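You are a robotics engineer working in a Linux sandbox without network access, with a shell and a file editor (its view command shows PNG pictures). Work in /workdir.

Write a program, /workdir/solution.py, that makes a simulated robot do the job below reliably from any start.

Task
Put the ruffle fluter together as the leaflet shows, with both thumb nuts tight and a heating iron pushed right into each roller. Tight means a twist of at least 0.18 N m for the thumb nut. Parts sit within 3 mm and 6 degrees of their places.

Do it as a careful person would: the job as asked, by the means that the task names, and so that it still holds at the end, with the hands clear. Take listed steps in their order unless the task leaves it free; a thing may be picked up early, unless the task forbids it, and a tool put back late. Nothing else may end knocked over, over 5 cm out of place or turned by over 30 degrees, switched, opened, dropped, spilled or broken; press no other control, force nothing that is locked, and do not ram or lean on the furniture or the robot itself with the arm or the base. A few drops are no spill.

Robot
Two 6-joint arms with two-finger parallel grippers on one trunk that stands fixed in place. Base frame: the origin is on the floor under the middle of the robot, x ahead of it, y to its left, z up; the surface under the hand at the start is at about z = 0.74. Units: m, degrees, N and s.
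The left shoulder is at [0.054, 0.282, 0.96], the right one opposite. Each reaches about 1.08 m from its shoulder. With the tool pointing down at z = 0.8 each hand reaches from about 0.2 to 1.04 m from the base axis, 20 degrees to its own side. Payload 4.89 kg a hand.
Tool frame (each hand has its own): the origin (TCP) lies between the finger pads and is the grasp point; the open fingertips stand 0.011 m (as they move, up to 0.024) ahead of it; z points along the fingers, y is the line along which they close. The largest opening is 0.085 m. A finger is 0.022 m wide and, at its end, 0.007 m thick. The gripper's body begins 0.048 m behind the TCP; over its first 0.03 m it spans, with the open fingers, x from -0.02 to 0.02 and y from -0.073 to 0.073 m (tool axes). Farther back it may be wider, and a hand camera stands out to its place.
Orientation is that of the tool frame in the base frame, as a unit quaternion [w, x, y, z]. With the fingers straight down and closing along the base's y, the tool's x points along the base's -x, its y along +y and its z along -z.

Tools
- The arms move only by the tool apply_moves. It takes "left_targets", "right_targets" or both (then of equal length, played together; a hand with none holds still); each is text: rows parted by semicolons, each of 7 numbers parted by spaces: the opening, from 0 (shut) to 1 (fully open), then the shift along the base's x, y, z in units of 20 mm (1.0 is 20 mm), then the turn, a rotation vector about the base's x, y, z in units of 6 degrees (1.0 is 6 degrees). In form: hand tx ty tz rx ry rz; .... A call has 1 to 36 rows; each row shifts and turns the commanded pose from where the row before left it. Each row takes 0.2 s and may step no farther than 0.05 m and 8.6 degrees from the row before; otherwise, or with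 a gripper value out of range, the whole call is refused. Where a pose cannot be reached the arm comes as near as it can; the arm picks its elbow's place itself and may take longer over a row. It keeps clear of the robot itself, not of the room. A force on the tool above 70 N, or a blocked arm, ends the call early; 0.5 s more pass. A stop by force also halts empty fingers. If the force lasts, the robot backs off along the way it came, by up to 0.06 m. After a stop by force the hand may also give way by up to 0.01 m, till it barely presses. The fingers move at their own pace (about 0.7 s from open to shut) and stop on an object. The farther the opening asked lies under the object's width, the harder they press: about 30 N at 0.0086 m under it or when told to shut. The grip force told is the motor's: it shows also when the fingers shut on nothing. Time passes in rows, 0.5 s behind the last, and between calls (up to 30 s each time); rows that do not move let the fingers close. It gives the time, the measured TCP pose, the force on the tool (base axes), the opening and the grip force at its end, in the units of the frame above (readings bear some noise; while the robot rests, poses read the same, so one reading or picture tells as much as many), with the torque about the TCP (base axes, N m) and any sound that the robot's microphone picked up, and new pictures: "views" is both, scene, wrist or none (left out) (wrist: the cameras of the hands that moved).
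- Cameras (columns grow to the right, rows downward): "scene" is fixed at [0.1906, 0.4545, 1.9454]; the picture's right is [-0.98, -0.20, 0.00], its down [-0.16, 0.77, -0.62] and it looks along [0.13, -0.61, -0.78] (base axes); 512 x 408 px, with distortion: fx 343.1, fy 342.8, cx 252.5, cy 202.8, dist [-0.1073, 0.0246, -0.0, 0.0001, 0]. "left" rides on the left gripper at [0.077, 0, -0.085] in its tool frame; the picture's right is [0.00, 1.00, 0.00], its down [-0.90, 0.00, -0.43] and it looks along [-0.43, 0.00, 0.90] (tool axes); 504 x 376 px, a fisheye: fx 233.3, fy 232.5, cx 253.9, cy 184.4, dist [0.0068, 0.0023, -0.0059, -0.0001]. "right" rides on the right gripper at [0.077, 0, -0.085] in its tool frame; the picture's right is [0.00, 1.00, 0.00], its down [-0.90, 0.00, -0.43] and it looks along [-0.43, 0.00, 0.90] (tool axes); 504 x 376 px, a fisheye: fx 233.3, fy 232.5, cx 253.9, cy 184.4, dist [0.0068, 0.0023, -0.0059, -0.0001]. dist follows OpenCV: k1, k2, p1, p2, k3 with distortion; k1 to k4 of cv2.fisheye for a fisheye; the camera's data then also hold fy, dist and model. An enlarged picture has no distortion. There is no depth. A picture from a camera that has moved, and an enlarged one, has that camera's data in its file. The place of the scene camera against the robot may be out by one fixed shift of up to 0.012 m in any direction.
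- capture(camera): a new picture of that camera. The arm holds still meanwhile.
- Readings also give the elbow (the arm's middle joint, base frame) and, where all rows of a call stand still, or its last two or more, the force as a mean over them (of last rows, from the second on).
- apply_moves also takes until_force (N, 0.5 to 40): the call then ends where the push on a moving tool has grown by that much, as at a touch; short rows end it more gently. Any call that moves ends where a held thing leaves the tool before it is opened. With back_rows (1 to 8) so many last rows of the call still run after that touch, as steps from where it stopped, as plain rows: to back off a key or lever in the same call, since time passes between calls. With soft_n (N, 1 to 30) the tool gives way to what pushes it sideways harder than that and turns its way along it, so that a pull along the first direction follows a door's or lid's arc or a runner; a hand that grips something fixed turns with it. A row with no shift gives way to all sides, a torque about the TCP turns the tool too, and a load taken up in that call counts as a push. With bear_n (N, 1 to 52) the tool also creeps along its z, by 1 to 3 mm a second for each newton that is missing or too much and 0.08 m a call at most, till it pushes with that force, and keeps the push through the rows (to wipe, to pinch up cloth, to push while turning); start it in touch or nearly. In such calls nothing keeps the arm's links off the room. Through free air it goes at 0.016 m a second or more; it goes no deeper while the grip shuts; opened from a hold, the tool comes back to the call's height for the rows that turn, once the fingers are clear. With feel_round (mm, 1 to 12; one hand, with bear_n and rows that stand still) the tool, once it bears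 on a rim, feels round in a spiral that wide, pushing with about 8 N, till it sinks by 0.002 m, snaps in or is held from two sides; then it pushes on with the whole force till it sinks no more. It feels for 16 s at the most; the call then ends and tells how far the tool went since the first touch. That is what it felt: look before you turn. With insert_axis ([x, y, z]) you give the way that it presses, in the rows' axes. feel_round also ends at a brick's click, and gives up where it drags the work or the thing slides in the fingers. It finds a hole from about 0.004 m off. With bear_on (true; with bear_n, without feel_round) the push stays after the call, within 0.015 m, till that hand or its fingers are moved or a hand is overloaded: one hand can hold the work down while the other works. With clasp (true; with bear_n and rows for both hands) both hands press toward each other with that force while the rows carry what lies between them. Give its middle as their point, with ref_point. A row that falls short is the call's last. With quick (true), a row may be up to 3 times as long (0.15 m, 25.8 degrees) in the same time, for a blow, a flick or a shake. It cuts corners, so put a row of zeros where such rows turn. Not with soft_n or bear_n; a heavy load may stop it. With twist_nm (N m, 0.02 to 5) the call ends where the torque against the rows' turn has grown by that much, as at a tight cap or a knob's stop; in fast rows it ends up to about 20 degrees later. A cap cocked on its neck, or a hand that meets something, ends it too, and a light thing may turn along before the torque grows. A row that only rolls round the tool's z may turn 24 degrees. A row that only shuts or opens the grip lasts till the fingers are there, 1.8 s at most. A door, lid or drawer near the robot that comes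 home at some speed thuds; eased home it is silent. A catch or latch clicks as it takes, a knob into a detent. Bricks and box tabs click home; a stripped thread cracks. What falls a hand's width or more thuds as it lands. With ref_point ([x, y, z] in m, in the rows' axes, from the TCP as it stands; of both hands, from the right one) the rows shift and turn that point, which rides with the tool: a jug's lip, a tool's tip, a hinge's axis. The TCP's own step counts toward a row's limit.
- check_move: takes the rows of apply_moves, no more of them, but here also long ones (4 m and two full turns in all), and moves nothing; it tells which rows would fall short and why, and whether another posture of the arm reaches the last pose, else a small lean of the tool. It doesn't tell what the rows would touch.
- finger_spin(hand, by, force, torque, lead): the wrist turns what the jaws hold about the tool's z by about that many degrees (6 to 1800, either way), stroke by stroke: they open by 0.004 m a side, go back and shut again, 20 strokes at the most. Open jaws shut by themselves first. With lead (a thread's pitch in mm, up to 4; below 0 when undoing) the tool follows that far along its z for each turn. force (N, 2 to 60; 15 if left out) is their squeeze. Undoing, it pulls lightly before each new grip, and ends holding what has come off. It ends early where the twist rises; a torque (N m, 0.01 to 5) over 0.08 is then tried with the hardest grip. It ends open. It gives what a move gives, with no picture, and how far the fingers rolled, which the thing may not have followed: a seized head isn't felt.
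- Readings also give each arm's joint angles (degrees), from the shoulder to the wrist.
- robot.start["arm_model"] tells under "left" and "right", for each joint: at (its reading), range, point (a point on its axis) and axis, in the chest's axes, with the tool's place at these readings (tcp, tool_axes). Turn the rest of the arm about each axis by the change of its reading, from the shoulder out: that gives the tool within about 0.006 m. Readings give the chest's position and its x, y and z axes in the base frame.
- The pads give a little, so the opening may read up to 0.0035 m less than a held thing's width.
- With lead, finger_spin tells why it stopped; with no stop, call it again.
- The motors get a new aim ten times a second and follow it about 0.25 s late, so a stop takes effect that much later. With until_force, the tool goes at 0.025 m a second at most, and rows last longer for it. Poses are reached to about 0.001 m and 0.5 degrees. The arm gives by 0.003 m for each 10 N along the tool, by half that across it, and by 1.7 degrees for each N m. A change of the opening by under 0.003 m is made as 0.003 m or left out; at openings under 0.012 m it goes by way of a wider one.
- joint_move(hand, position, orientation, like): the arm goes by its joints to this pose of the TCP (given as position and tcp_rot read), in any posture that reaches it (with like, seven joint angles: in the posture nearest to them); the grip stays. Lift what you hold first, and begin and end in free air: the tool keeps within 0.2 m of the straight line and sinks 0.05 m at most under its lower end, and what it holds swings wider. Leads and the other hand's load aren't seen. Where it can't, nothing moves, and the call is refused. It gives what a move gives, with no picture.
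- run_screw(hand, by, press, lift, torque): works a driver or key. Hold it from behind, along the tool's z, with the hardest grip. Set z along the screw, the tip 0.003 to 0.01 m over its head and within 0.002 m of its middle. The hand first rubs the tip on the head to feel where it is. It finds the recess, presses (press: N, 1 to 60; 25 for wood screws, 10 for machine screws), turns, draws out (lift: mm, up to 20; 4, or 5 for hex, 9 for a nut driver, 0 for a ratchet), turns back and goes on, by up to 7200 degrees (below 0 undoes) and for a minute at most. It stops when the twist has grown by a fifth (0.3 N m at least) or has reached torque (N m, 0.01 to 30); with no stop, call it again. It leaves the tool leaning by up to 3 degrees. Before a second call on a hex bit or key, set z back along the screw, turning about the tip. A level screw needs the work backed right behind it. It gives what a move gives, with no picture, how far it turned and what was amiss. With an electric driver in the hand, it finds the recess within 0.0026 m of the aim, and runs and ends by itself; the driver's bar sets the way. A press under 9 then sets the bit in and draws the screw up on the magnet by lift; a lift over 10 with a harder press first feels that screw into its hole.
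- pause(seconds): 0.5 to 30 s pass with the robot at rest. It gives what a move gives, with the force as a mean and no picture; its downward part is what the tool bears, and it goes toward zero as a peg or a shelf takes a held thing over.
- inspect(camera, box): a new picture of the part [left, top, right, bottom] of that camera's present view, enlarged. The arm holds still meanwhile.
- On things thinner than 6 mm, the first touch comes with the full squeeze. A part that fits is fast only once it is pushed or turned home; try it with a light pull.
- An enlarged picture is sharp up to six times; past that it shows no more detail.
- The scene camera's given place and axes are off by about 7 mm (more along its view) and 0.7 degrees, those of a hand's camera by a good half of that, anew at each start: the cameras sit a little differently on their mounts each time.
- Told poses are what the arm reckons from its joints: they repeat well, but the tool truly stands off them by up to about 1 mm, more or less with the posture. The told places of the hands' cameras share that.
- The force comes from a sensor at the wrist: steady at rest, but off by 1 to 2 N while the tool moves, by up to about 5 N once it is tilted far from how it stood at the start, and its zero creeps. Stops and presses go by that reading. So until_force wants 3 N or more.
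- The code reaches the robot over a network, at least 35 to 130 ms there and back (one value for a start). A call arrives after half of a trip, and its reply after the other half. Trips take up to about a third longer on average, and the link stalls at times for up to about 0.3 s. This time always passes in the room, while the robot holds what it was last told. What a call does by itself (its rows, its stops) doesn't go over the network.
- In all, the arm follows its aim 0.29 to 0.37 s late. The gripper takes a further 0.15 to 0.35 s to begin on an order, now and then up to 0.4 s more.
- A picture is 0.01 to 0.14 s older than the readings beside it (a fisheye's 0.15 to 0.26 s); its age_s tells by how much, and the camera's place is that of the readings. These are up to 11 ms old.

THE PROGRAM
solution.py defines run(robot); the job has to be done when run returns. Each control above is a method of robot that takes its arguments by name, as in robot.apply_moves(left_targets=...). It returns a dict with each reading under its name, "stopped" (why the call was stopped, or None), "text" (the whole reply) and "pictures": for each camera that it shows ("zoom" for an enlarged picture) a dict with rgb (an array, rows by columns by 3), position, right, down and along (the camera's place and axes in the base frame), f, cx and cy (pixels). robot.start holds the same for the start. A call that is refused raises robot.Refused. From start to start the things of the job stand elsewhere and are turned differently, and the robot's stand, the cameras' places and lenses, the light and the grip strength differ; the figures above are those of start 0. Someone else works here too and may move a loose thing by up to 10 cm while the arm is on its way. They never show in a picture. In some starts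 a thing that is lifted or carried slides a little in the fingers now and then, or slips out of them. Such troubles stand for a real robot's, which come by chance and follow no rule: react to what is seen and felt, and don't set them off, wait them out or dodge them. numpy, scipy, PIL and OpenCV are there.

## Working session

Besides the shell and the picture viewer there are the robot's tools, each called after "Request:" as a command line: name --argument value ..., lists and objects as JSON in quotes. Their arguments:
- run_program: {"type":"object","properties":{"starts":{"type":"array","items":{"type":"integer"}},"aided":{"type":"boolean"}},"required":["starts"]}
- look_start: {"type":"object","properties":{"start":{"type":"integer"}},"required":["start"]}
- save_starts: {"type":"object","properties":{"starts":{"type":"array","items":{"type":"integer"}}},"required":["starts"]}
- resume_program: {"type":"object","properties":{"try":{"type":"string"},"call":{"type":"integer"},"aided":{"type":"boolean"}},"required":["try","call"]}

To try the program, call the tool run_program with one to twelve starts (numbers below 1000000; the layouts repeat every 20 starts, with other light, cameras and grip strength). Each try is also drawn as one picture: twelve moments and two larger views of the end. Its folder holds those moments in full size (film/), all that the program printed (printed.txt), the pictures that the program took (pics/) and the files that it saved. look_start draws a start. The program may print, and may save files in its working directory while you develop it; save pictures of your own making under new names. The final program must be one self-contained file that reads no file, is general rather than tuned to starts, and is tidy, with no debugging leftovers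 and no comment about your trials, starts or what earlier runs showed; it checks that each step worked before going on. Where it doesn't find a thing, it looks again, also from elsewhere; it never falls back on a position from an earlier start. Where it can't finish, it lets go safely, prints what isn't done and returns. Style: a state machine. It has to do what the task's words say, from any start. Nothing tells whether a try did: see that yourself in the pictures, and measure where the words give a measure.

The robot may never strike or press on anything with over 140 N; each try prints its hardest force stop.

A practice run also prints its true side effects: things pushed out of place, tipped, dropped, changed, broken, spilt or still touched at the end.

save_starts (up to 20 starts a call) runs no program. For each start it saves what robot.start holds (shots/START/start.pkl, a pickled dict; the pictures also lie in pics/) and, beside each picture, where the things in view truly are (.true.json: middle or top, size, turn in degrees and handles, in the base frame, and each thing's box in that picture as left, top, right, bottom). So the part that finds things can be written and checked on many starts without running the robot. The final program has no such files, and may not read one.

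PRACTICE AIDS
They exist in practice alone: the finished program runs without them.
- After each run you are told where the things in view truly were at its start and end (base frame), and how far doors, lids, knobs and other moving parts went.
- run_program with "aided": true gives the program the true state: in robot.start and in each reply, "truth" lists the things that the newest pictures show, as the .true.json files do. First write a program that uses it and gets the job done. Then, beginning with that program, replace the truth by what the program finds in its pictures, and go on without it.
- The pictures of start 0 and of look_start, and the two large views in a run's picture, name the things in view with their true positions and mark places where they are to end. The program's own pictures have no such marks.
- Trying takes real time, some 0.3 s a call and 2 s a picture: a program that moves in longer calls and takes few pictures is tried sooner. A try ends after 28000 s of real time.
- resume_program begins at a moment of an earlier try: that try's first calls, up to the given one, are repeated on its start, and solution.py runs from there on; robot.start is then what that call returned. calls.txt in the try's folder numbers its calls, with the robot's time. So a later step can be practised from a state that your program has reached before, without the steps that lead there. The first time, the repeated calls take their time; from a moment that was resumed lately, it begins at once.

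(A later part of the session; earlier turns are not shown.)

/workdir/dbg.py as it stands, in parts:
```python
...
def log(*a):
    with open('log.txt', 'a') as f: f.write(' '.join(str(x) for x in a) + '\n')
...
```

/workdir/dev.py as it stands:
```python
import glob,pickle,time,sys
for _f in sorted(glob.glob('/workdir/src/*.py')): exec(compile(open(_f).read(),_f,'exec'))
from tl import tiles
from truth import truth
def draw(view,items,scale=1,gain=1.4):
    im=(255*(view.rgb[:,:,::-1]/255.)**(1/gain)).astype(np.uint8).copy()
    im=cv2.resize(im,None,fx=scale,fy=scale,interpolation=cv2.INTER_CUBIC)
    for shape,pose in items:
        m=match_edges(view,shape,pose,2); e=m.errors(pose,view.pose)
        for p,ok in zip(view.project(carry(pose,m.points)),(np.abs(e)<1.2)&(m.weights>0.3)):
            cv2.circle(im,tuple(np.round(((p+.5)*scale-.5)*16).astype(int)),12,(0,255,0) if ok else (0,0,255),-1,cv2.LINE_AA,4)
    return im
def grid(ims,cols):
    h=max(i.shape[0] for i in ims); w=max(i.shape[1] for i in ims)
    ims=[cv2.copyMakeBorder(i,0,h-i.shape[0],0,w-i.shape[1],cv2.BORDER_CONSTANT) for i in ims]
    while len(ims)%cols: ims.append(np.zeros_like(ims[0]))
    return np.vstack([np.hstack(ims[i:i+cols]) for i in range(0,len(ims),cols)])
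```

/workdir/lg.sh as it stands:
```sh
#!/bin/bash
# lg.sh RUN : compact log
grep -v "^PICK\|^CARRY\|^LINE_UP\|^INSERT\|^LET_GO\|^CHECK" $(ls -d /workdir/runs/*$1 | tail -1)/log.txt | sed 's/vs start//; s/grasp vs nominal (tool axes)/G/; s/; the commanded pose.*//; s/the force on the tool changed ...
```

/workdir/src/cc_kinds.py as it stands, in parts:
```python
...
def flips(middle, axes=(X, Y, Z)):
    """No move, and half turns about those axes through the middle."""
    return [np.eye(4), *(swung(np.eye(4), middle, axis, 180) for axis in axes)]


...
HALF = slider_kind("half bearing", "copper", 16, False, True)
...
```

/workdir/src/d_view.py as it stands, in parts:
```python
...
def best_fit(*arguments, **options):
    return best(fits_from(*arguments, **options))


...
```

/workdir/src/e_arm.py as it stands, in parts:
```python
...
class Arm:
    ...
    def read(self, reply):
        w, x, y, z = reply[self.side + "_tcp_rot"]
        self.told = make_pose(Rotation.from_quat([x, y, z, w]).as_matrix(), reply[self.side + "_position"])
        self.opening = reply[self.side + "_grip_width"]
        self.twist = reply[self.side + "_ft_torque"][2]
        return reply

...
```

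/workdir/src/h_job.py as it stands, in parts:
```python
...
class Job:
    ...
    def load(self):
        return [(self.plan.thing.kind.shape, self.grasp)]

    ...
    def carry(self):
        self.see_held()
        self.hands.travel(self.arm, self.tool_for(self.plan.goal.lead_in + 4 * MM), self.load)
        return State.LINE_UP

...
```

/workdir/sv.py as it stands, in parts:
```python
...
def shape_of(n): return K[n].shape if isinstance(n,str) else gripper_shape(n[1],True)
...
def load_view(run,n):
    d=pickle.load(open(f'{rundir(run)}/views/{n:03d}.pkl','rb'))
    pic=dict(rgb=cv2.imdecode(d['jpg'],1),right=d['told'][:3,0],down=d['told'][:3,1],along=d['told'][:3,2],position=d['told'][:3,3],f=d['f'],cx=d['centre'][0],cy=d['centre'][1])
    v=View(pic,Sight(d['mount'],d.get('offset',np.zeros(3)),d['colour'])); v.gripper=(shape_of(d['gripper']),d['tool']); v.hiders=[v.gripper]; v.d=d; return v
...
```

```bash
cd /workdir; ./lg.sh 032_start49 | grep -v "^   fit\|^   opening\|^    \|mount" | cut -c1-170 | awk 'NR<=45'; echo ...; ./lg.sh 032_start49 | grep "^CHOOSE" | awk '{$1=$2=$4=$5=$6="";print}' | uniq -f2 -c | cut -c1-80; grep wrench runs/03[23]*/log.txt | cut -c1-170
```

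```text
CHOOSE call 0 view 0 t 0 left upper half bearing
   plan left half bearing [0.7 0.088 0.835] -> left upper half bearing tilts 12 12 grip [-5.0 0 -26.5] [0 1.0 0] open 0 standoff 0 cost 15.4 goalcost 0 cpu 7.0
PRESS call 5 view 1 t 629.1 
   stop 6 left [0.6983 0.0926 0.8663] stopped in row 4 (left hand): touch
CHOOSE call 10 view 2 t 636.5 plain roller
   plan right plain roller [0.699 0.03 0.82] -> plain roller tilts 0 0 grip [0 0 14.5] [-1.0 0 0] open 41.0 standoff 0 cost 0.1 goalcost 0 cpu 4.9
   stop 22 right [0.6997 0.0302 0.8318] stopped in row 2 (right hand): touch
   at [-0.2 0.7 -1.5] [-0.3 -0.3 0.5] force [0.1 -0.1 -0.1]
   at [-0.2 0.7 -1.5] [-0.3 -0.3 0.5] force [0.1 -0.1 -0.1]
CENTRE call 22 view 3 t 664.8 
   stop 23 right [0.6998 0.0287 0.8318] stopped in row 8 (right hand): touch
   stop 24 right [0.6997 0.0317 0.8319] stopped in row 8 (right hand): touch
   trim miss [-0.1 -0.3 0.1] y 29.7
CHOOSE call 33 view 4 t 685.9 plain roller
CHOOSE call 33 view 4 t 685.9 left upper half bearing
   plan left half bearing [0.7 0.088 0.835] -> left upper half bearing tilts 12 12 grip [-5.0 0 -26.5] [0 1.0 0] open 0 standoff 0 cost 15.3 goalcost 0 cpu 6.7
PRESS call 39 view 5 t 707.3 
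   stop 40 left [0.6999 0.0928 0.8666] stopped in row 4 (left hand): touch
CHOOSE call 44 view 6 t 715.0 plain roller
   plan right plain roller [0.699 0.03 0.82] -> plain roller tilts 0 0 grip [0 0 14.5] [-1.0 0 0] open 41.0 standoff 0 cost 0.1 goalcost 0 cpu 4.7
   stop 54 right [0.6996 0.0299 0.835] stopped in row 2 (right hand): touch
   at [0 0.5 1.0] [-0.3 0.2 0] force [0.9 -0.6 0.3]
   at [0 0.5 1.0] [-0.3 0.2 0] force [0.9 -0.6 0.3]
CENTRE call 54 view 7 t 740.3 
   stop 55 right [0.6996 0.0289 0.8353] stopped in row 7 (right hand): touch
   stop 56 right [0.6994 0.0319 0.8352] stopped in row 9 (right hand): touch
   trim miss [0 0.3 0] y 30.5
CHOOSE call 65 view 8 t 761.5 plain roller
   plan right plain roller [0.699 0.03 0.824] -> plain roller tilts 1 0 grip [0 0 14.5] [-1.0 0 0] open 41.0 standoff 0 cost 0 goalcost 0 cpu 4.9
   stop 76 right [0.6999 0.0296 0.8352] stopped in row 2 (right hand): touch
   at [0.1 0.8 1.1] [-0.1 0.4 0.3] force [0.8 0 -0.2]
   at [0.1 0.8 1.1] [-0.1 0.4 0.3] force [0.8 0 -0.2]
CENTRE call 76 view 9 t 786.0 
   stop 77 right [0.6998 0.0278 0.8351] stopped in row 8 (right hand): touch
   stop 78 right [0.6997 0.0308 0.8352] stopped in row 9 (right hand): touch
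   trim miss [-0.3 0.2 -0.3] y 29.3
CHOOSE call 87 view 10 t 805.5 plain roller
CHOOSE call 87 view 10 t 805.5 left upper half bearing
   plan left half bearing [0.7 0.088 0.835] -> left upper half bearing tilts 12 12 grip [-5.0 0 -26.5] [0 1.0 0] open 0 standoff 0 cost 15.2 goalcost 0 cpu 6.5
PRESS call 93 view 11 t 826.6 
   stop 94 left [0.7 0.0921 0.8665] stopped in row 4 (left hand): touch
CHOOSE call 98 view 12 t 834.3 plain roller
   plan right plain roller [0.699 0.03 0.82] -> plain roller tilts 0 0 grip [0 0 14.5] [-1.0 0 0] open 41.0 standoff 0 cost 0.1 goalcost 0 cpu 5.4
   stop 110 right [0.6996 0.03 0.8351] stopped in row 2 (right hand): touch
   at [0 0.5 0.6] [-0.1 -0.3 0.2] force [1.4 -0.1 -0.4]
...
      1   0    0 left upper half bearing
      2   10    636.5 plain roller
      1   33    685.9 left upper half bearing
      3   44    715.0 plain roller
      1   87    805.5 left upper half bearing
      2   98    834.3 plain roller
      1   121    884.3 left upper half bearing
      2   132    914.7 plain roller
      1   155    961.7 left upper half bearing
      2   166    990.4 plain roller
      1   189    1036.1 left upper half bearing
      2   200    1064.8 plain roller
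      1   223    1109.0 left upper half bearing
      2   234    1135.9 plain roller
      1   253    1176.8 left upper half bearing
      6   264    1204.9 plain roller
      2   367    1393.4 left upper half bearing
      3   405    1458.9 plain roller
      1   446    1533.5 left upper half bearing
      2   457    1559.0 plain roller
      1   479    1601.2 left upper half bearing
      3   490    1626.4 plain roller
      1   530    1706.2 left upper half bearing
      2   541    1734.4 plain roller
      1   564    1782.6 left upper half bearing
      2   575    1810.6 plain roller
      1   598    1858.9 left upper half bearing
      2   609    1885.5 plain roller
      1   632    1932.3 left upper half bearing
      2   643    1961.6 plain roller
      1   666    2007.9 left upper half bearing
      4   677    2035.4 plain roller
      1   724    2137.0 left upper half bearing
      3   735    2166.7 plain roller
      1   776    2253.2 left upper half bearing
      6   787    2282.5 plain roller
      2   916    2532.9 left upper half bearing
      3   954    2606.0 plain roller
      1   999    2698.4 left upper half bearing
      2   1010    2726.2 plain roller
      1   1033    2771.5 left upper half bearing
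      2   1044    2799.2 plain roller
      1   1067    2844.8 left upper half bearing
      2   1078    2871.6 plain roller
      1   1101    2917.1 left upper half bearing
      2   1112    2943.9 plain roller
      1   1129    2984.8 left upper half bearing
      4   1140    3011.3 plain roller
      2   1218    3134.8 left upper half bearing
      2   1256    3206.2 plain roller
      1   1279    3253.2 left upper half bearing
      7   1290    3280.6 plain roller
      2   1399    3471.3 left upper half bearing
      3   1425    3513.1 right upper half bearing
      2   1489    3619.3 left rubber buffer
      2   1517    3663.3 right rubber buffer
      2   1545    3711.5 yoke
      2   1569    3754.7 left thumb nut
      2   1704    4089.7 right thumb nut
      2   1841    4418.5 feed block
      2   1870    4475.6 lower heating iron
      2   1897    4524.9 upper heating iron
      1   1927    4573.1
runs/032_start49/log.txt:   wrench 0.18 [0.18, 0.2, 0.15, 0.16, 0.13, 0.08, 0.0, 0.17, 0.18, 0.19] grip 22.5
runs/032_start49/log.txt:   wrench 0.19 [0.14, 0.08, -0.01, 0.18, 0.2, 0.18, 0.15, 0.14, 0.12, 0.0] grip 22.9
runs/032_start49/log.txt:   wrench 0.23 [0.17, 0.15, 0.1, 0.04, 0.14, 0.25, 0.21, 0.18, 0.14, 0.14] grip 22.5
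runs/032_start49/log.txt:   wrench 0.25 [0.22, 0.19, 0.18, 0.16, 0.07, 0.0, 0.19, 0.24, 0.24, 0.18] grip 23.0
runs/032_start49/log.txt:   wrench 0.26 [0.04, 0.28, 0.2, 0.21, 0.17, 0.12, 0.05, 0.13, 0.21, 0.21] grip 22.8
runs/032_start49/log.txt:   wrench 0.24 [0.1, 0.0, 0.19, 0.23, 0.24, 0.17, 0.12, 0.06, 0.1, 0.25] grip 22.8
runs/032_start49/log.txt:   wrench 0.22 [0.18, 0.24, 0.17, 0.15, 0.13, 0.14, 0.04, 0.05, 0.23, 0.19] grip 22.2
runs/032_start49/log.txt:   wrench 0.23 [0.12, 0.0, 0.12, 0.23, 0.21, 0.21, 0.17, 0.12, 0.04, 0.12] grip 22.0
runs/032_start49/log.txt:   wrench 0.2 [0.17, 0.12, 0.03, 0.05, 0.18, 0.17, 0.2, 0.17, 0.11, 0.04] grip 22.4
runs/032_start49/log.txt:   wrench 0.21 [0.21, 0.14, 0.17, 0.1, -0.03, 0.22, 0.2, 0.2, 0.15, 0.11] grip 22.5
runs/032_start49/log.txt:   wrench 0.24 [0.22, 0.2, 0.18, 0.11, 0.11, 0.07, 0.12, 0.18, 0.18, 0.19] grip 22.7
runs/032_start49/log.txt:   wrench 0.24 [0.0, 0.18, 0.25, 0.22, 0.15, 0.13, 0.12, 0.03, 0.18, 0.24] grip 23.0
runs/033_start50/log.txt:   wrench 0.3 [0.19, 0.23, 0.22, 0.24, 0.26, 0.25, 0.31, 0.27, 0.31, 0.3] grip 41.0
runs/033_start50/log.txt:   wrench 0.31 [0.19, 0.06, 0.03, 0.28, 0.33, 0.31, 0.28, 0.21, 0.16, 0.04] grip 40.5
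runs/033_start50/log.txt:   wrench 0.36 [0.42, 0.3] grip 41.1
runs/033_start50/log.txt:   wrench 0.29 [0.1, 0.17, 0.22, 0.24, 0.24, 0.25, 0.29, 0.29, 0.26, 0.26] grip 40.7
runs/033_start50/log.txt:   wrench 0.3 [0.04, 0.11, 0.29, 0.3, 0.31, 0.25, 0.22, 0.15, 0.04, 0.19] grip 40.4
runs/033_start50/log.txt:   wrench 0.34 [0.25, 0.12, 0.06, 0.12, 0.32, 0.35] grip 40.8
```

```bash
cd /workdir && ./lg.sh 032_start49 | awk '/CHOOSE call 1399/{f=1} /CHOOSE call 1489/{f=0} f' | grep -v "^    \|mount" | cut -c1-170 | head -24;  ./lg.sh 032_start49 | grep -A3 "^PRESS" | grep "stop\|half" | awk '{print $1,$2,$3,$4,$5,$6,$7,$8,$9,$10,$11,$12,$13,$14}' | sed 's/stopped in row//' | awk 'NR<=8 || NR>54'; python3 sv.py 032_start49 0 1 2 3 4 5 -s 0.7 -c 3 -p
```

```text
CHOOSE call 1399 view 191 t 3471.3 plain roller
CHOOSE call 1399 view 191 t 3471.3 left upper half bearing
   plan right half bearing [0.673 0.153 0.748] -> left upper half bearing tilts 0 0 grip [0 0 -11.6] [0 1.0 0] open 30.8 standoff 16.0 cost 7.4 goalcost 0 cpu 3.6
   fit 191 half bearing share 0.99 merit 145  [-0.5 0.6 0] [0 0 -0.5]
   fit 191 half bearing share 0.84 merit 118  [-0.5 0.6 0] [0 0 -0.6]
   fit 191 half bearing share 0.84 merit 118  [-0.5 0.6 0] [0 0 -0.6]
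   fit 191 half bearing share 0.98 merit 145  [-0.5 0.6 0] [0 0 -0.5]
   opening 18.8 G [1.1 0 0.2] [0 0.1 -0.3]
   fit 192 half bearing share 0.84 merit 99  [0 0 -0.6] [0.1 -0.4 0.2]
   opening 18.8 G [1.1 0.2 -0.5] [-0.1 -0.2 0.5]
   fit 193 half bearing share 0.85 merit 102  [0 0 1.5] [0.2 -0.4 -0.2]
   fit 194 frame share 0.77 merit 66  [0 0.1 0] [0 0 0]
   opening 18.8 G [1.0 -0.2 1.0] [0.2 -0.7 0.2]
   at [-0.3 0.9 15.6] [0.2 0.2 0.2] force [0.6 0.3 -0.9]
   at [-0.3 0.9 15.6] [0.2 0.2 0.2] force [0.6 0.3 -0.9]
   fit 195 frame share 0.85 merit 138  [0.3 0.2 0] [0 0 0]
   fit 195 half bearing share 0.9 merit 91  [-0.2 0.4 1.9] [0.3 -0.1 0.3]
CHOOSE call 1425 view 196 t 3513.1 left upper half bearing
CHOOSE call 1425 view 196 t 3513.1 right upper half bearing
   plan left half bearing [0.58 0.19 0.748] -> free spot tilts 30 60 grip [0 12.0 28.8] [0 0.87 -0.5] open 30.8 standoff 0 cost 39.5 goalcost 30.0 cpu 0.7
   fit 196 half bearing share 0.96 merit 148  [0 -0.7 0] [0 0 -0.4]
   fit 196 half bearing share 0.9 merit 118  [0 -0.7 0] [0 0 -0.4]
   fit 196 half bearing share 0.9 merit 118  [0 -0.7 0] [0 0 -0.4]
   fit 196 half bearing share 0.96 merit 149  [0 -0.7 0] [0 0 -0.3]
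stop 6 left [0.6983 0.0926 0.8663]  4 (left hand): touch 
fit 1 half bearing share 0.74 merit 62 [-0.3 0.6 8.4] [3.1 0.2 -0.1]
stop 40 left [0.6999 0.0928 0.8666]  4 (left hand): touch 
fit 5 half bearing share 0.76 merit 64 [0.4 0.5 8.6] [-0.7 0.3 0.2]
stop 94 left [0.7 0.0921 0.8665]  4 (left hand): touch 
fit 11 half bearing share 0.72 merit 51 [-0.4 0.6 8.4] [0.1 0.3 0.1]
stop 128 left [0.6998 0.0928 0.8666]  4 (left hand): touch 
fit 15 half bearing share 0.71 merit 55 [-0.4 0.6 8.5] [-0.4 0.2 -0.1]
```

View /workdir/v/a.png

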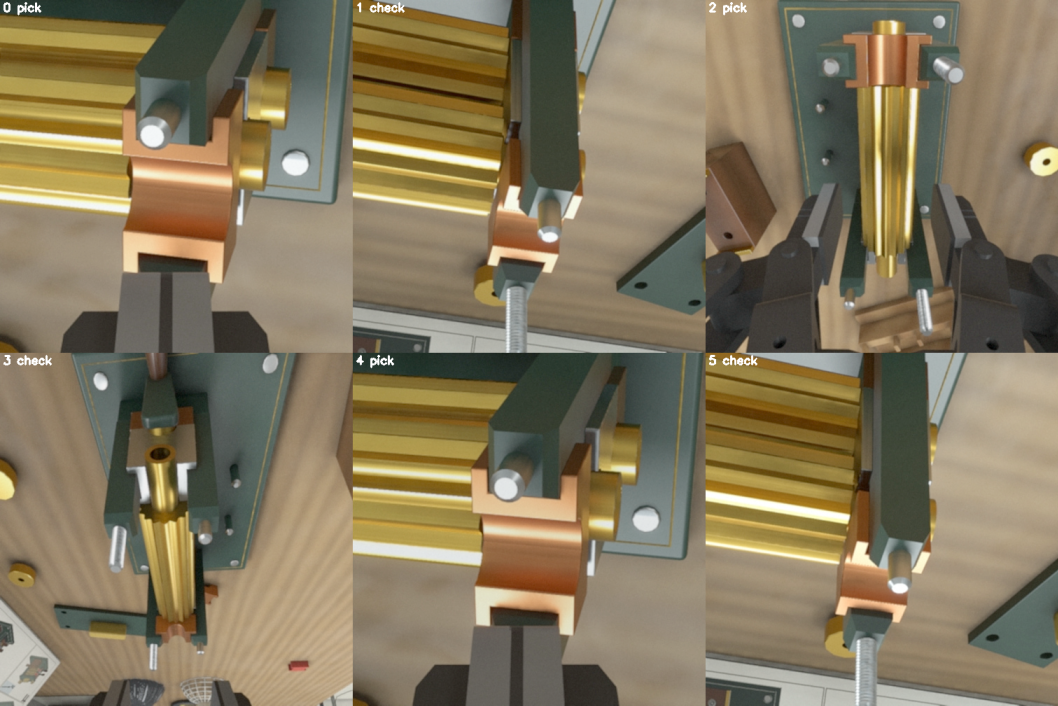

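```bash
cd /workdir; cat > t31.py <<'E'
import re,glob,collections
R=collections.defaultdict(list)
for f in sorted(glob.glob('runs/02[4-9]*/log.txt')+glob.glob('runs/03*/log.txt')):
    L=open(f).read().split('\n')
    for i,l in enumerate(L):
        if l.startswith('PICK'):
            m=[re.match(r'   fit (\d+) (.*) share ([\d.]+) merit (-?\d+)',x) for x in L[i+1:i+5]]
            if all(m) and len({x[1] for x in m})==1:
                s=[float(x[3]) for x in m]; me=[int(x[4]) for x in m]
                if max(s)>0.45: R[m[0][2]].append((s,me,f[5:-8],m[0][1]))
for k,v in R.items():
    if k=='half bearing':
        print(k,sorted((round(max(s[0],s[3])-max(s[1:3]),2),max(m[0],m[3])-max(m[1:3])) for s,m,_,_ in v))
    else:
        print(k,len(v),sorted((round(s[0]-max(s[1:]),2),m[0]-max(m[1:])) for s,m,_,_ in v)[:8])
E
python3 t31.py; sed -n '/^def match_edges/,/^def calibrate/p' src/d_view.py
```

```text
half bearing [(-0.09, -40), (-0.08, -48), (-0.08, -42), (-0.07, -45), (-0.06, -42), (-0.05, -37), (-0.05, -37), (-0.02, -30), (0.0, 0), (0.02, 15), (0.02, 25), (0.03, 17), (0.04, 32), (0.04, 35), (0.05, 29), (0.05, 34), (0.05, 36), (0.06, 25), (0.06, 30), (0.06, 31), (0.06, 36), (0.06, 36), (0.06, 37), (0.06, 38), (0.06, 40), (0.07, 43), (0.08, 10), (0.08, 16), (0.09, 16), (0.1, 11), (0.1, 15), (0.1, 26), (0.1, 43), (0.1, 45), (0.11, 15), (0.11, 25), (0.11, 48), (0.12, 16), (0.12, 23), (0.13, 23), (0.13, 25), (0.13, 26), (0.13, 52), (0.14, 23), (0.14, 25), (0.14, 27), (0.14, 33), (0.15, 15), (0.15, 27), (0.15, 27), (0.15, 29), (0.15, 31), (0.25, 82), (0.26, 68), (0.26, 72), (0.29, 91), (0.3, 89)]
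heating iron 20 [(-0.01, -4), (-0.01, -4), (-0.01, -4), (-0.01, -3), (-0.01, -3), (-0.01, -2), (-0.01, -2), (0.0, -2)]
plain roller 15 [(-0.09, -30), (-0.04, -13), (-0.03, -11), (-0.02, -8), (-0.01, -5), (-0.01, -5), (-0.01, -4), (0.0, -3)]
crank roller 24 [(0.13, 61), (0.13, 63), (0.17, 75), (0.17, 76), (0.2, 92), (0.22, 120), (0.23, 100), (0.24, 145)]
double bearing 17 [(-0.02, -8), (-0.01, -5), (-0.01, -4), (-0.01, -3), (-0.01, -1), (0.0, -2), (0.0, 0), (0.0, 0)]
rubber buffer 16 [(-0.01, -2), (0.0, 0), (0.0, 0), (0.0, 0), (0.0, 0), (0.0, 0), (0.0, 0), (0.0, 0)]
yoke 9 [(0.0, 0), (0.0, 0), (0.0, 0), (0.0, 0), (0.0, 0), (0.0, 0), (0.0, 0), (0.0, 0)]
thumb nut 20 [(-0.08, -15), (-0.05, -10), (-0.04, -9), (-0.04, -6), (-0.03, -8), (-0.03, -6), (-0.03, -5), (-0.02, -4)]
feed block 13 [(-0.05, -26), (-0.02, -10), (0.0, 0), (0.0, 0), (0.0, 0), (0.0, 0), (0.0, 0), (0.0, 0)]
def match_edges(view, shape, pose, reach):
    """Looks across each edge, up to `reach` pixels either way, for the best step in colour."""
    points, pixels, normals, lines = view.edges(shape, pose)
    if not len(points):
        return Matches(view, points, normals, np.zeros(0), np.zeros(0))
    steps = np.arange(-np.ceil(reach) - 3, np.ceil(reach) + 3.1, 0.5)
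    along = normals[:, ::-1] * (1, -1)
    grid = (pixels[:, None, None] + steps[:, None, None] * normals[:, None, None]
            + np.array([-2, -1, 0, 1, 2])[:, None] * along[:, None, None])
    profile = view.sample(view.tone, grid).mean(2)
    step = np.linalg.norm(profile[:, 5:-3] - profile[:, 3:-5], axis=2)
    yellow = profile[..., 0] - profile[..., 2]
    ridge = np.maximum(yellow[:, 4:-4] - (yellow[:, :-8] + yellow[:, 8:]) / 2, 0) / 2
    strength, steps = np.where(lines[:, None], ridge, step), steps[4:-4]
    before, here, after = strength[:, :-2], strength[:, 1:-1], strength[:, 2:]
    merit = np.sqrt(np.minimum(here, 0.12)) * np.exp(-0.5 * (steps[1:-1] / (0.7 * reach)) ** 2)
    merit = np.where((here >= before) & (here > after), merit, 0)
    rows, best = np.arange(len(points)), merit.argmax(1)
    before, here, after = before[rows, best], here[rows, best], after[rows, best]
    found = steps[1:-1][best] + 0.25 * (before - after) / np.minimum(before - 2 * here + after, -1e-6)
    weights = np.clip((here - 0.008) / 0.03, 0, 1) * (merit[rows, best] > 0)
    found = np.where(weights > 0, found, 0)
    return Matches(view, points, normals, (pixels * normals).sum(1) + found, weights)


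def robust_step(errors_of, values, weights, scale, pull):
    """One Gauss-Newton step on the weighted errors; `pull` holds each value near zero."""
    errors = errors_of(values)
    jacobian = np.array([(errors_of(values + d) - errors) / 1e-6 for d in np.eye(len(values)) * 1e-6]).T
    change = np.zeros(len(values))
    for _ in range(4):
        w = weights / (1 + ((errors + jacobian @ change) / scale) ** 2) ** 2
        normal = jacobian.T @ (jacobian * w[:, None]) + np.diag(pull ** 2)
        change = -np.linalg.solve(normal, jacobian.T @ (w * errors) + pull ** 2 * values)
    return values + change


@dataclass
class Fit:
    pose: np.ndarray
    share: float    # of the shape's visible edges, the share that the pictures bear out
    merit: float    # the edge points borne out, less those that are not


def judge(views, shape, pose):
    good = count = 0
    for view in views:
        tolerance = max(1.2, 0.3 * MM * view.scale(carry(pose, shape.middle)))
        m = match_edges(view, shape, pose, tolerance + 0.8)
        columns, rows = np.round(view.project(carry(pose, m.points))).astype(int).T
        askew = view.contours[1][rows, columns] - np.arctan2(m.normals[:, 1], m.normals[:, 0])
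        good += m.weights @ ((np.abs(m.errors(pose, view.pose)) < tolerance) & (np.abs(np.sin(askew)) < 0.42))
        count += len(m.weights)
    return Fit(pose, float(good / max(count, 25)), float(2 * good - count))


def best(fits):
    return max(fits, key=lambda fit: fit.merit)


def refine(views, shape, start, leeway, reach, axes=np.eye(3), centre=None):
    """Fits the pose to the pictures. `leeway` tells how far it may shift along the axes (mm) and turn
    about them (degrees), round the centre or its middle; edges are sought up to `reach` from the start's."""
    leeway = np.r_[np.multiply(leeway[:3], MM), np.radians(leeway[3:])]
    free = np.eye(6)[leeway > 0]
    middle = carry(start, shape.middle)
    pivot = make_pose(axes, middle if centre is None else centre)
    rest = inverse(pivot) @ start
    values = np.zeros(len(free))

    def place(trial):
        return pivot @ twist(trial @ free) @ rest

    for share in (1, 1, 0.6, 0.35, 0.2, 0.1, 0.1):
        reaches = [max(2.0, share * reach * v.scale(middle)) for v in views]
        found = [match_edges(v, shape, place(values), r) for v, r in zip(views, reaches)]

        def errors_of(trial):
            return np.concatenate([m.errors(place(trial), m.view.pose) for m in found])

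        scale = np.concatenate([np.full(len(m.weights), 0.45 * r) for m, r in zip(found, reaches)])
        weights = np.concatenate([m.weights for m in found])
        values = robust_step(errors_of, values, weights, scale, 2 / (free @ leeway))
    return place(values)


def sweep(view, shape, pose, radius, spread=1):
    """Slides the shape's outline over the picture. Gives its scores and the shifts in pixels."""
    _, pixels, normals, lines = view.edges(shape, pose, margin=-radius)
    stride = 2 * spread
    offsets = np.arange(-(radius // stride), radius // stride + 1) * stride
    shifts = np.stack(np.meshgrid(offsets, offsets), -1).reshape(-1, 2)
    every = max(1, len(pixels) // 160)
    pixels, bins = np.round(pixels[::every]).astype(int), direction_bins(normals[::every])
    if len(pixels) < 12:
        return np.zeros(len(shifts)), shifts
    width, height = view.size
    columns = np.clip(pixels[:, :1] + offsets, 0, width - 1)
    rows = np.clip(pixels[:, 1:] + offsets, 0, height - 1) + bins[:, None] * height
    scores = view.responses(spread).ravel().take(rows[:, :, None] * width + columns[:, None, :])
    return scores.mean(0).ravel() / 255, shifts


def fits_from(views, shape, starts, leeway, slide=0.0, rough=1.5 * MM, tries=3, **pivot):
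    """The fits that grow from the most promising starts. Each may first be slid level by up to
    `slide`; one of them should then be right to about `rough`."""
    ranked = []
    for start in starts:
        score = 0
        for k, view in enumerate(views):
            middle = carry(start, shape.middle)
            scale = view.scale(middle)
            spread = int(np.clip(round(rough * scale / 1.5), 1, 8))
            scores, shifts = sweep(view, shape, start, int(slide * scale) * (k == 0), spread)
            score += scores.max()
            if k == 0 and slide:
                start = moved(start, view.on_level(view.project(middle) + shifts[scores.argmax()], middle[2]) - middle)
        ranked.append((score, start))
    ranked.sort(key=lambda item: -item[0])
    return [judge(views, shape, refine(views, shape, start, leeway, 1.5 * rough, **pivot)) for _, start in ranked[:tries]]


def best_fit(*arguments, **options):
    return best(fits_from(*arguments, **options))


def calibrate(views, frame):
```

```bash
cd /workdir && cat >> t31.py <<'E'
for s,m,r,n in R['half bearing']:
    if max(m[0],m[3])-max(m[1:3])<=0: print(r,n,s,m)
for s,m,r,n in R['thumb nut']: print(r,n,s[0],max(s[1:3]),m[0],max(m[1:3]),end=' | ')
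E
python3 t31.py | tail -10; for r in 028_start45 028_start44; do ./lg.sh $r | grep "plan.*half\|    half" | cut -c1-120; done
```

```text
028_start49 68 [0.88, 0.95, 0.95, 0.88] [113, 158, 158, 113]
028_start57 82 [0.83, 0.83, 0.83, 0.83] [28, 28, 28, 28]
032_start49 34 [0.89, 0.94, 0.93, 0.89] [94, 131, 129, 94]
032_start49 52 [0.88, 0.93, 0.93, 0.87] [114, 151, 151, 112]
032_start49 108 [0.84, 0.92, 0.92, 0.84] [79, 121, 119, 79]
032_start49 125 [0.9, 0.98, 0.98, 0.9] [121, 169, 169, 121]
032_start49 156 [0.87, 0.89, 0.89, 0.86] [92, 122, 121, 90]
032_start49 165 [0.89, 0.95, 0.95, 0.89] [117, 159, 159, 117]
032_start49 181 [0.8, 0.89, 0.89, 0.8] [75, 115, 114, 75]
028_start41 87 0.75 0.38 51 -36 | 028_start41 92 0.79 0.37 62 -40 | 028_start41 96 0.88 0.3 78 -61 | 028_start44 93 0.73 0.36 47 -43 | 028_start44 98 0.8 0.36 61 -44 | 028_start45 71 0.79 0.33 61 -51 | 028_start45 155 0.75 0.27 53 -70 | 028_start45 160 0.94 0.42 91 -24 | 028_start48 99 0.82 0.41 65 -27 | 028_start48 104 0.89 0.37 86 -38 | 028_start48 108 0.87 0.32 77 -55 | 028_start54 91 0.83 0.41 66 -28 | 028_start54 96 0.84 0.4 73 -32 | 028_start54 100 0.77 0.36 56 -43 | 028_start57 112 0.79 0.43 60 -20 | 028_start57 117 0.67 0.33 35 -51 | 032_start49 222 0.77 0.37 55 -38 | 032_start49 227 0.78 0.26 57 -73 | 033_start50 84 0.83 0.35 69 -46 | 033_start50 89 0.79 0.38 61 -38 |     half bearing [0.4122 -0.0335 0.7492] yaw 56.3 up [0 0 -1.0] q 0.84
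    half bearing [0.4027 0.3145 0.7492] yaw 164.9 up [0 0 1.0] q 0.83
    half bearing [0.6158 0.113 0.7492] yaw 70.6 up [0 0 -1.0] q 0.82
    half bearing [0.4657 0.1927 0.7492] yaw -38.8 up [0 0 1.0] q 0.8
   plan left half bearing [0.466 0.193 0.749] -> left lower half bearing tilts 15 15 grip [0 5.7 29.3] [0 0.97 -0.26] op
   plan left half bearing [0.403 0.314 0.749] -> right lower half bearing tilts 15 15 grip [0 5.7 29.3] [0 -0.97 0.26] o
   plan left half bearing [0.407 0.306 0.75] -> free spot tilts 45 45 grip [16.4 0 24.4] [0.71 0 -0.71] open 43.9 stando
   plan left half bearing [0.44 0.345 0.75] -> free spot tilts 46 45 grip [16.4 0 24.4] [0.71 0 -0.71] open 43.9 standof
   plan left half bearing [0.442 0.345 0.749] -> free spot tilts 45 45 grip [16.4 0 24.4] [0.71 0 -0.71] open 43.9 stand
   plan left half bearing [0.504 0.182 0.75] -> free spot tilts 45 45 grip [16.4 0 24.4] [0.71 0 -0.71] open 43.9 stando
   plan right half bearing [0.505 0.181 0.747] -> right lower half bearing tilts 10 15 grip [0 6.2 31.2] [0 0.97 -0.26] 
   plan right half bearing [0.412 -0.033 0.749] -> left upper half bearing tilts 0 0 grip [0 0 -14.1] [0 1.0 0] open 30.
   plan right half bearing [0.616 0.113 0.749] -> right upper half bearing tilts 0 0 grip [0 0 -14.1] [0 1.0 0] open 30.
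    half bearing [0.6865 0.237 0.7486] yaw 113.8 up [0 0 -1.0] q 0.81
    half bearing [0.5665 0.2482 0.7486] yaw 36.9 up [0 0 1.0] q 0.8
    half bearing [0.6536 0.0892 0.7486] yaw -27.3 up [0 0 1.0] q 0.75
    half bearing [0.6969 0.1589 0.7486] yaw 109.0 up [0 0 -1.0] q 0.75
   plan right half bearing [0.567 0.248 0.749] -> left lower half bearing tilts 15 15 grip [0 5.7 29.3] [0 0.97 -0.26] o
   plan right half bearing [0.654 0.089 0.749] -> right lower half bearing tilts 15 15 grip [0 -6.2 31.2] [0 -0.97 -0.26
   plan left half bearing [0.686 0.237 0.749] -> left upper half bearing tilts 0 0 grip [0 0 -14.1] [0 -1.0 0] open 30.8
   plan right half bearing [0.697 0.159 0.749] -> right upper half bearing tilts 15 15 grip [0 -5.7 -13.3] [0 -0.97 0.26
```

```bash
cd /workdir && cat t14.py | head -30; cat t13.py | head -30; python3 - <<'E'
import re,glob
for f in sorted(glob.glob('runs/02[4-9]*/log.txt')+glob.glob('runs/03*/log.txt')):
    L=open(f).read().split('\n')
    for i,l in enumerate(L):
        if l.startswith('PICK') and 'feed block share' in L[i+1] and 'feed' in L[i+4]: print([x.split()[5]+'/'+x.split()[7] for x in L[i+1:i+5]])
E
```

```text
from sv import *
import re
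def held_views(run):
    for f in sorted(glob.glob(f'{rundir(run)}/views/*.pkl')):
        d=pickle.load(open(f,'rb'))
        if d['state'] in('carry','line_up') and d['fits'] and d['fits'][0][0]!='frame': yield int(f[-7:-4]),d
if __name__=='__main__':
  ims=[]
  for run in sys.argv[2:]:
    prev=None
    for n,d in held_views(run):
        name,pose,share,start,hid=d['fits'][0]
        if not re.search(sys.argv[1],name): continue
        v=load_view(run,n); v.hiders=[(shape_of(a),b) for a,b in hid]
        if d['state']=='line_up' and prev is not None and prev[0]==n-1: start=d['tool']@prev[1]
        t=time.time(); g=min(K[name].grips,key=lambda g:gap(g.tool,inverse(start)@d['tool'])[1]); fit=in_fingers(v,g.shape or K[name].shape,start,d['tool'],0.2); prev=n,inverse(d['tool'])@fit.pose
        c=K[name].shape.middle; R=d['tool'][:3,:3]
        print(run[4:],n,d['state'],name,round(fit.share,2),'was',round(share,2),np.round(R.T@(carry(fit.pose,c)-carry(start,c))/MM,1),np.round(R.T@np.degrees(untwist(fit.pose@inverse(start))[3:]),1),round(time.time()-t,1))
        c=(v.project(carry(fit.pose,c))*2).astype(int); im=cv2.copyMakeBorder(draw(v,[(K[name].shape,fit.pose)],2),300,300,300,300,0); im=im[c[1]+40:c[1]+480,c[0]+190:c[0]+410].copy(); cv2.putText(im,str(n),(4,16),0,.55,(255,255,255),2); ims.append(im)
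  cv2.imwrite('v/a.png',grid(ims[:24],8))
from sv import *
import types
def setup(run,snap):
    sc=scene_of(run,snap); st=pickle.load(open(rundir(run)+'/start.pkl','rb'))
    h=Hands(types.SimpleNamespace(start=st),sc); return sc,h,Planner(h)
def ground_picture(sc,k=4):
    g=sc.ground; im=cv2.cvtColor((np.clip(g.heights/0.1,0,1)*200+55*~g.free).astype(np.uint8),cv2.COLOR_GRAY2BGR); im=cv2.resize(im,None,fx=k,fy=k,interpolation=cv2.INTER_NEAREST)
    for t in sc.things():
        p=((carry(t.pose,t.kind.shape.hull)[:,:2]-g.CORNER)/g.CELL*k+k/2)[:,::-1].astype(np.int32)
        cv2.polylines(im,[cv2.convexHull(np.ascontiguousarray(p))],True,(0,255,0) if t in sc.loose else (0,128,255),1)
    return im[::-1,::-1]
if __name__=='__main__':
    sc,h,pl=setup('022_start29',407)
    t=[t for t in sc.loose if t.kind is HALF][0]; print(np.round(sc.in_fluter(t),3))
    for g in HALF.grips:
        tilt=angle_between(-Z,(t.pose@g.tool)[:3,2])
        if tilt<62:
            c=[pl.taking(a,t,g)[0] for a in h.arms]
            print(round(tilt),round(g.width/MM),np.round((t.pose@g.tool)[:3,1],1),round(g.cost,1),np.round(c,1),end=' | ')
    cv2.imwrite('v/a.png',ground_picture(sc))
['0.93/203', '0.33/-63', '0.33/-66', '0.93/203']
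['0.81/147', '0.29/-79', '0.29/-79', '0.86/173']
['0.76/98', '0.46/-17', '0.46/-19', '0.71/80']
['0.82/93', '0.6/27', '0.6/27', '0.82/93']
['0.95/211', '0.37/-47', '0.38/-46', '0.95/211']
['0.96/217', '0.37/-49', '0.37/-50', '0.96/217']
['0.82/153', '0.32/-66', '0.32/-66', '0.81/145']
['0.86/169', '0.51/2', '0.51/2', '0.88/179']
['0.96/217', '0.33/-63', '0.33/-63', '0.96/217']
['0.82/150', '0.43/-25', '0.43/-27', '0.81/146']
['0.91/193', '0.33/-65', '0.33/-65', '0.91/193']
['0.9/154', '0.65/71', '0.65/70', '0.9/154']
['0.8/143', '0.69/73', '0.69/72', '0.8/143']
```

```bash
cd /workdir && cat > t32.py <<'E'
from sv import *
out={}
for run in [r[5:] for r in sorted(glob.glob('runs/02[38]_*'))]+['032_start49','033_start50']:
    for f in sorted(glob.glob(f'runs/{run}/views/*.pkl')):
        d=pickle.load(open(f,'rb')); n=int(f[-7:-4])
        if d['state']!='check' or run.startswith('032') and 12<n<190: continue
        for name,pose,share,start,hid in d['fits']:
            if name!='half bearing' or share<0.45: continue
            v=load_view(run,n); v.hiders=[(shape_of(a),b) for a,b in hid]
            a,b=(best_fit([v],HALF.shape,[pose@fl],(1,1,1,3,3,3)) for fl in flips(HALF.shape.middle,(X,)))
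            z=carry(pose,HALF.shape.middle)[2]
            out.setdefault(('up' if pose[2,2]>0 else 'down', 'table' if z<0.76 else 'fork', '49' in run),[]).append(round(a.merit-b.merit))
for k,v in out.items(): print(k,sorted(v))
E
python3 t32.py
```

```text
('up', 'fork', False) [62, 64, 69, 71, 72, 72, 74, 77, 79, 79, 80, 80, 80, 80, 81, 82, 82, 82, 83, 83, 84, 84, 84, 85, 85, 86, 87, 88, 89, 92]
('down', 'fork', False) [6, 7, 9, 10, 13, 18, 18, 19, 19, 19, 20, 20, 20, 22, 23, 23, 23, 24, 25, 26, 26, 27, 28, 41, 43, 50, 61, 63, 66]
('up', 'table', False) [35, 38, 48, 72, 79, 80]
('down', 'table', False) [25, 33, 43, 63, 65, 67, 68, 72, 72, 77, 78]
('up', 'fork', True) [58, 79]
('up', 'table', True) [64]
('down', 'fork', True) [-41, -36, -28, -25, 21, 23]
('down', 'table', True) [51]
```

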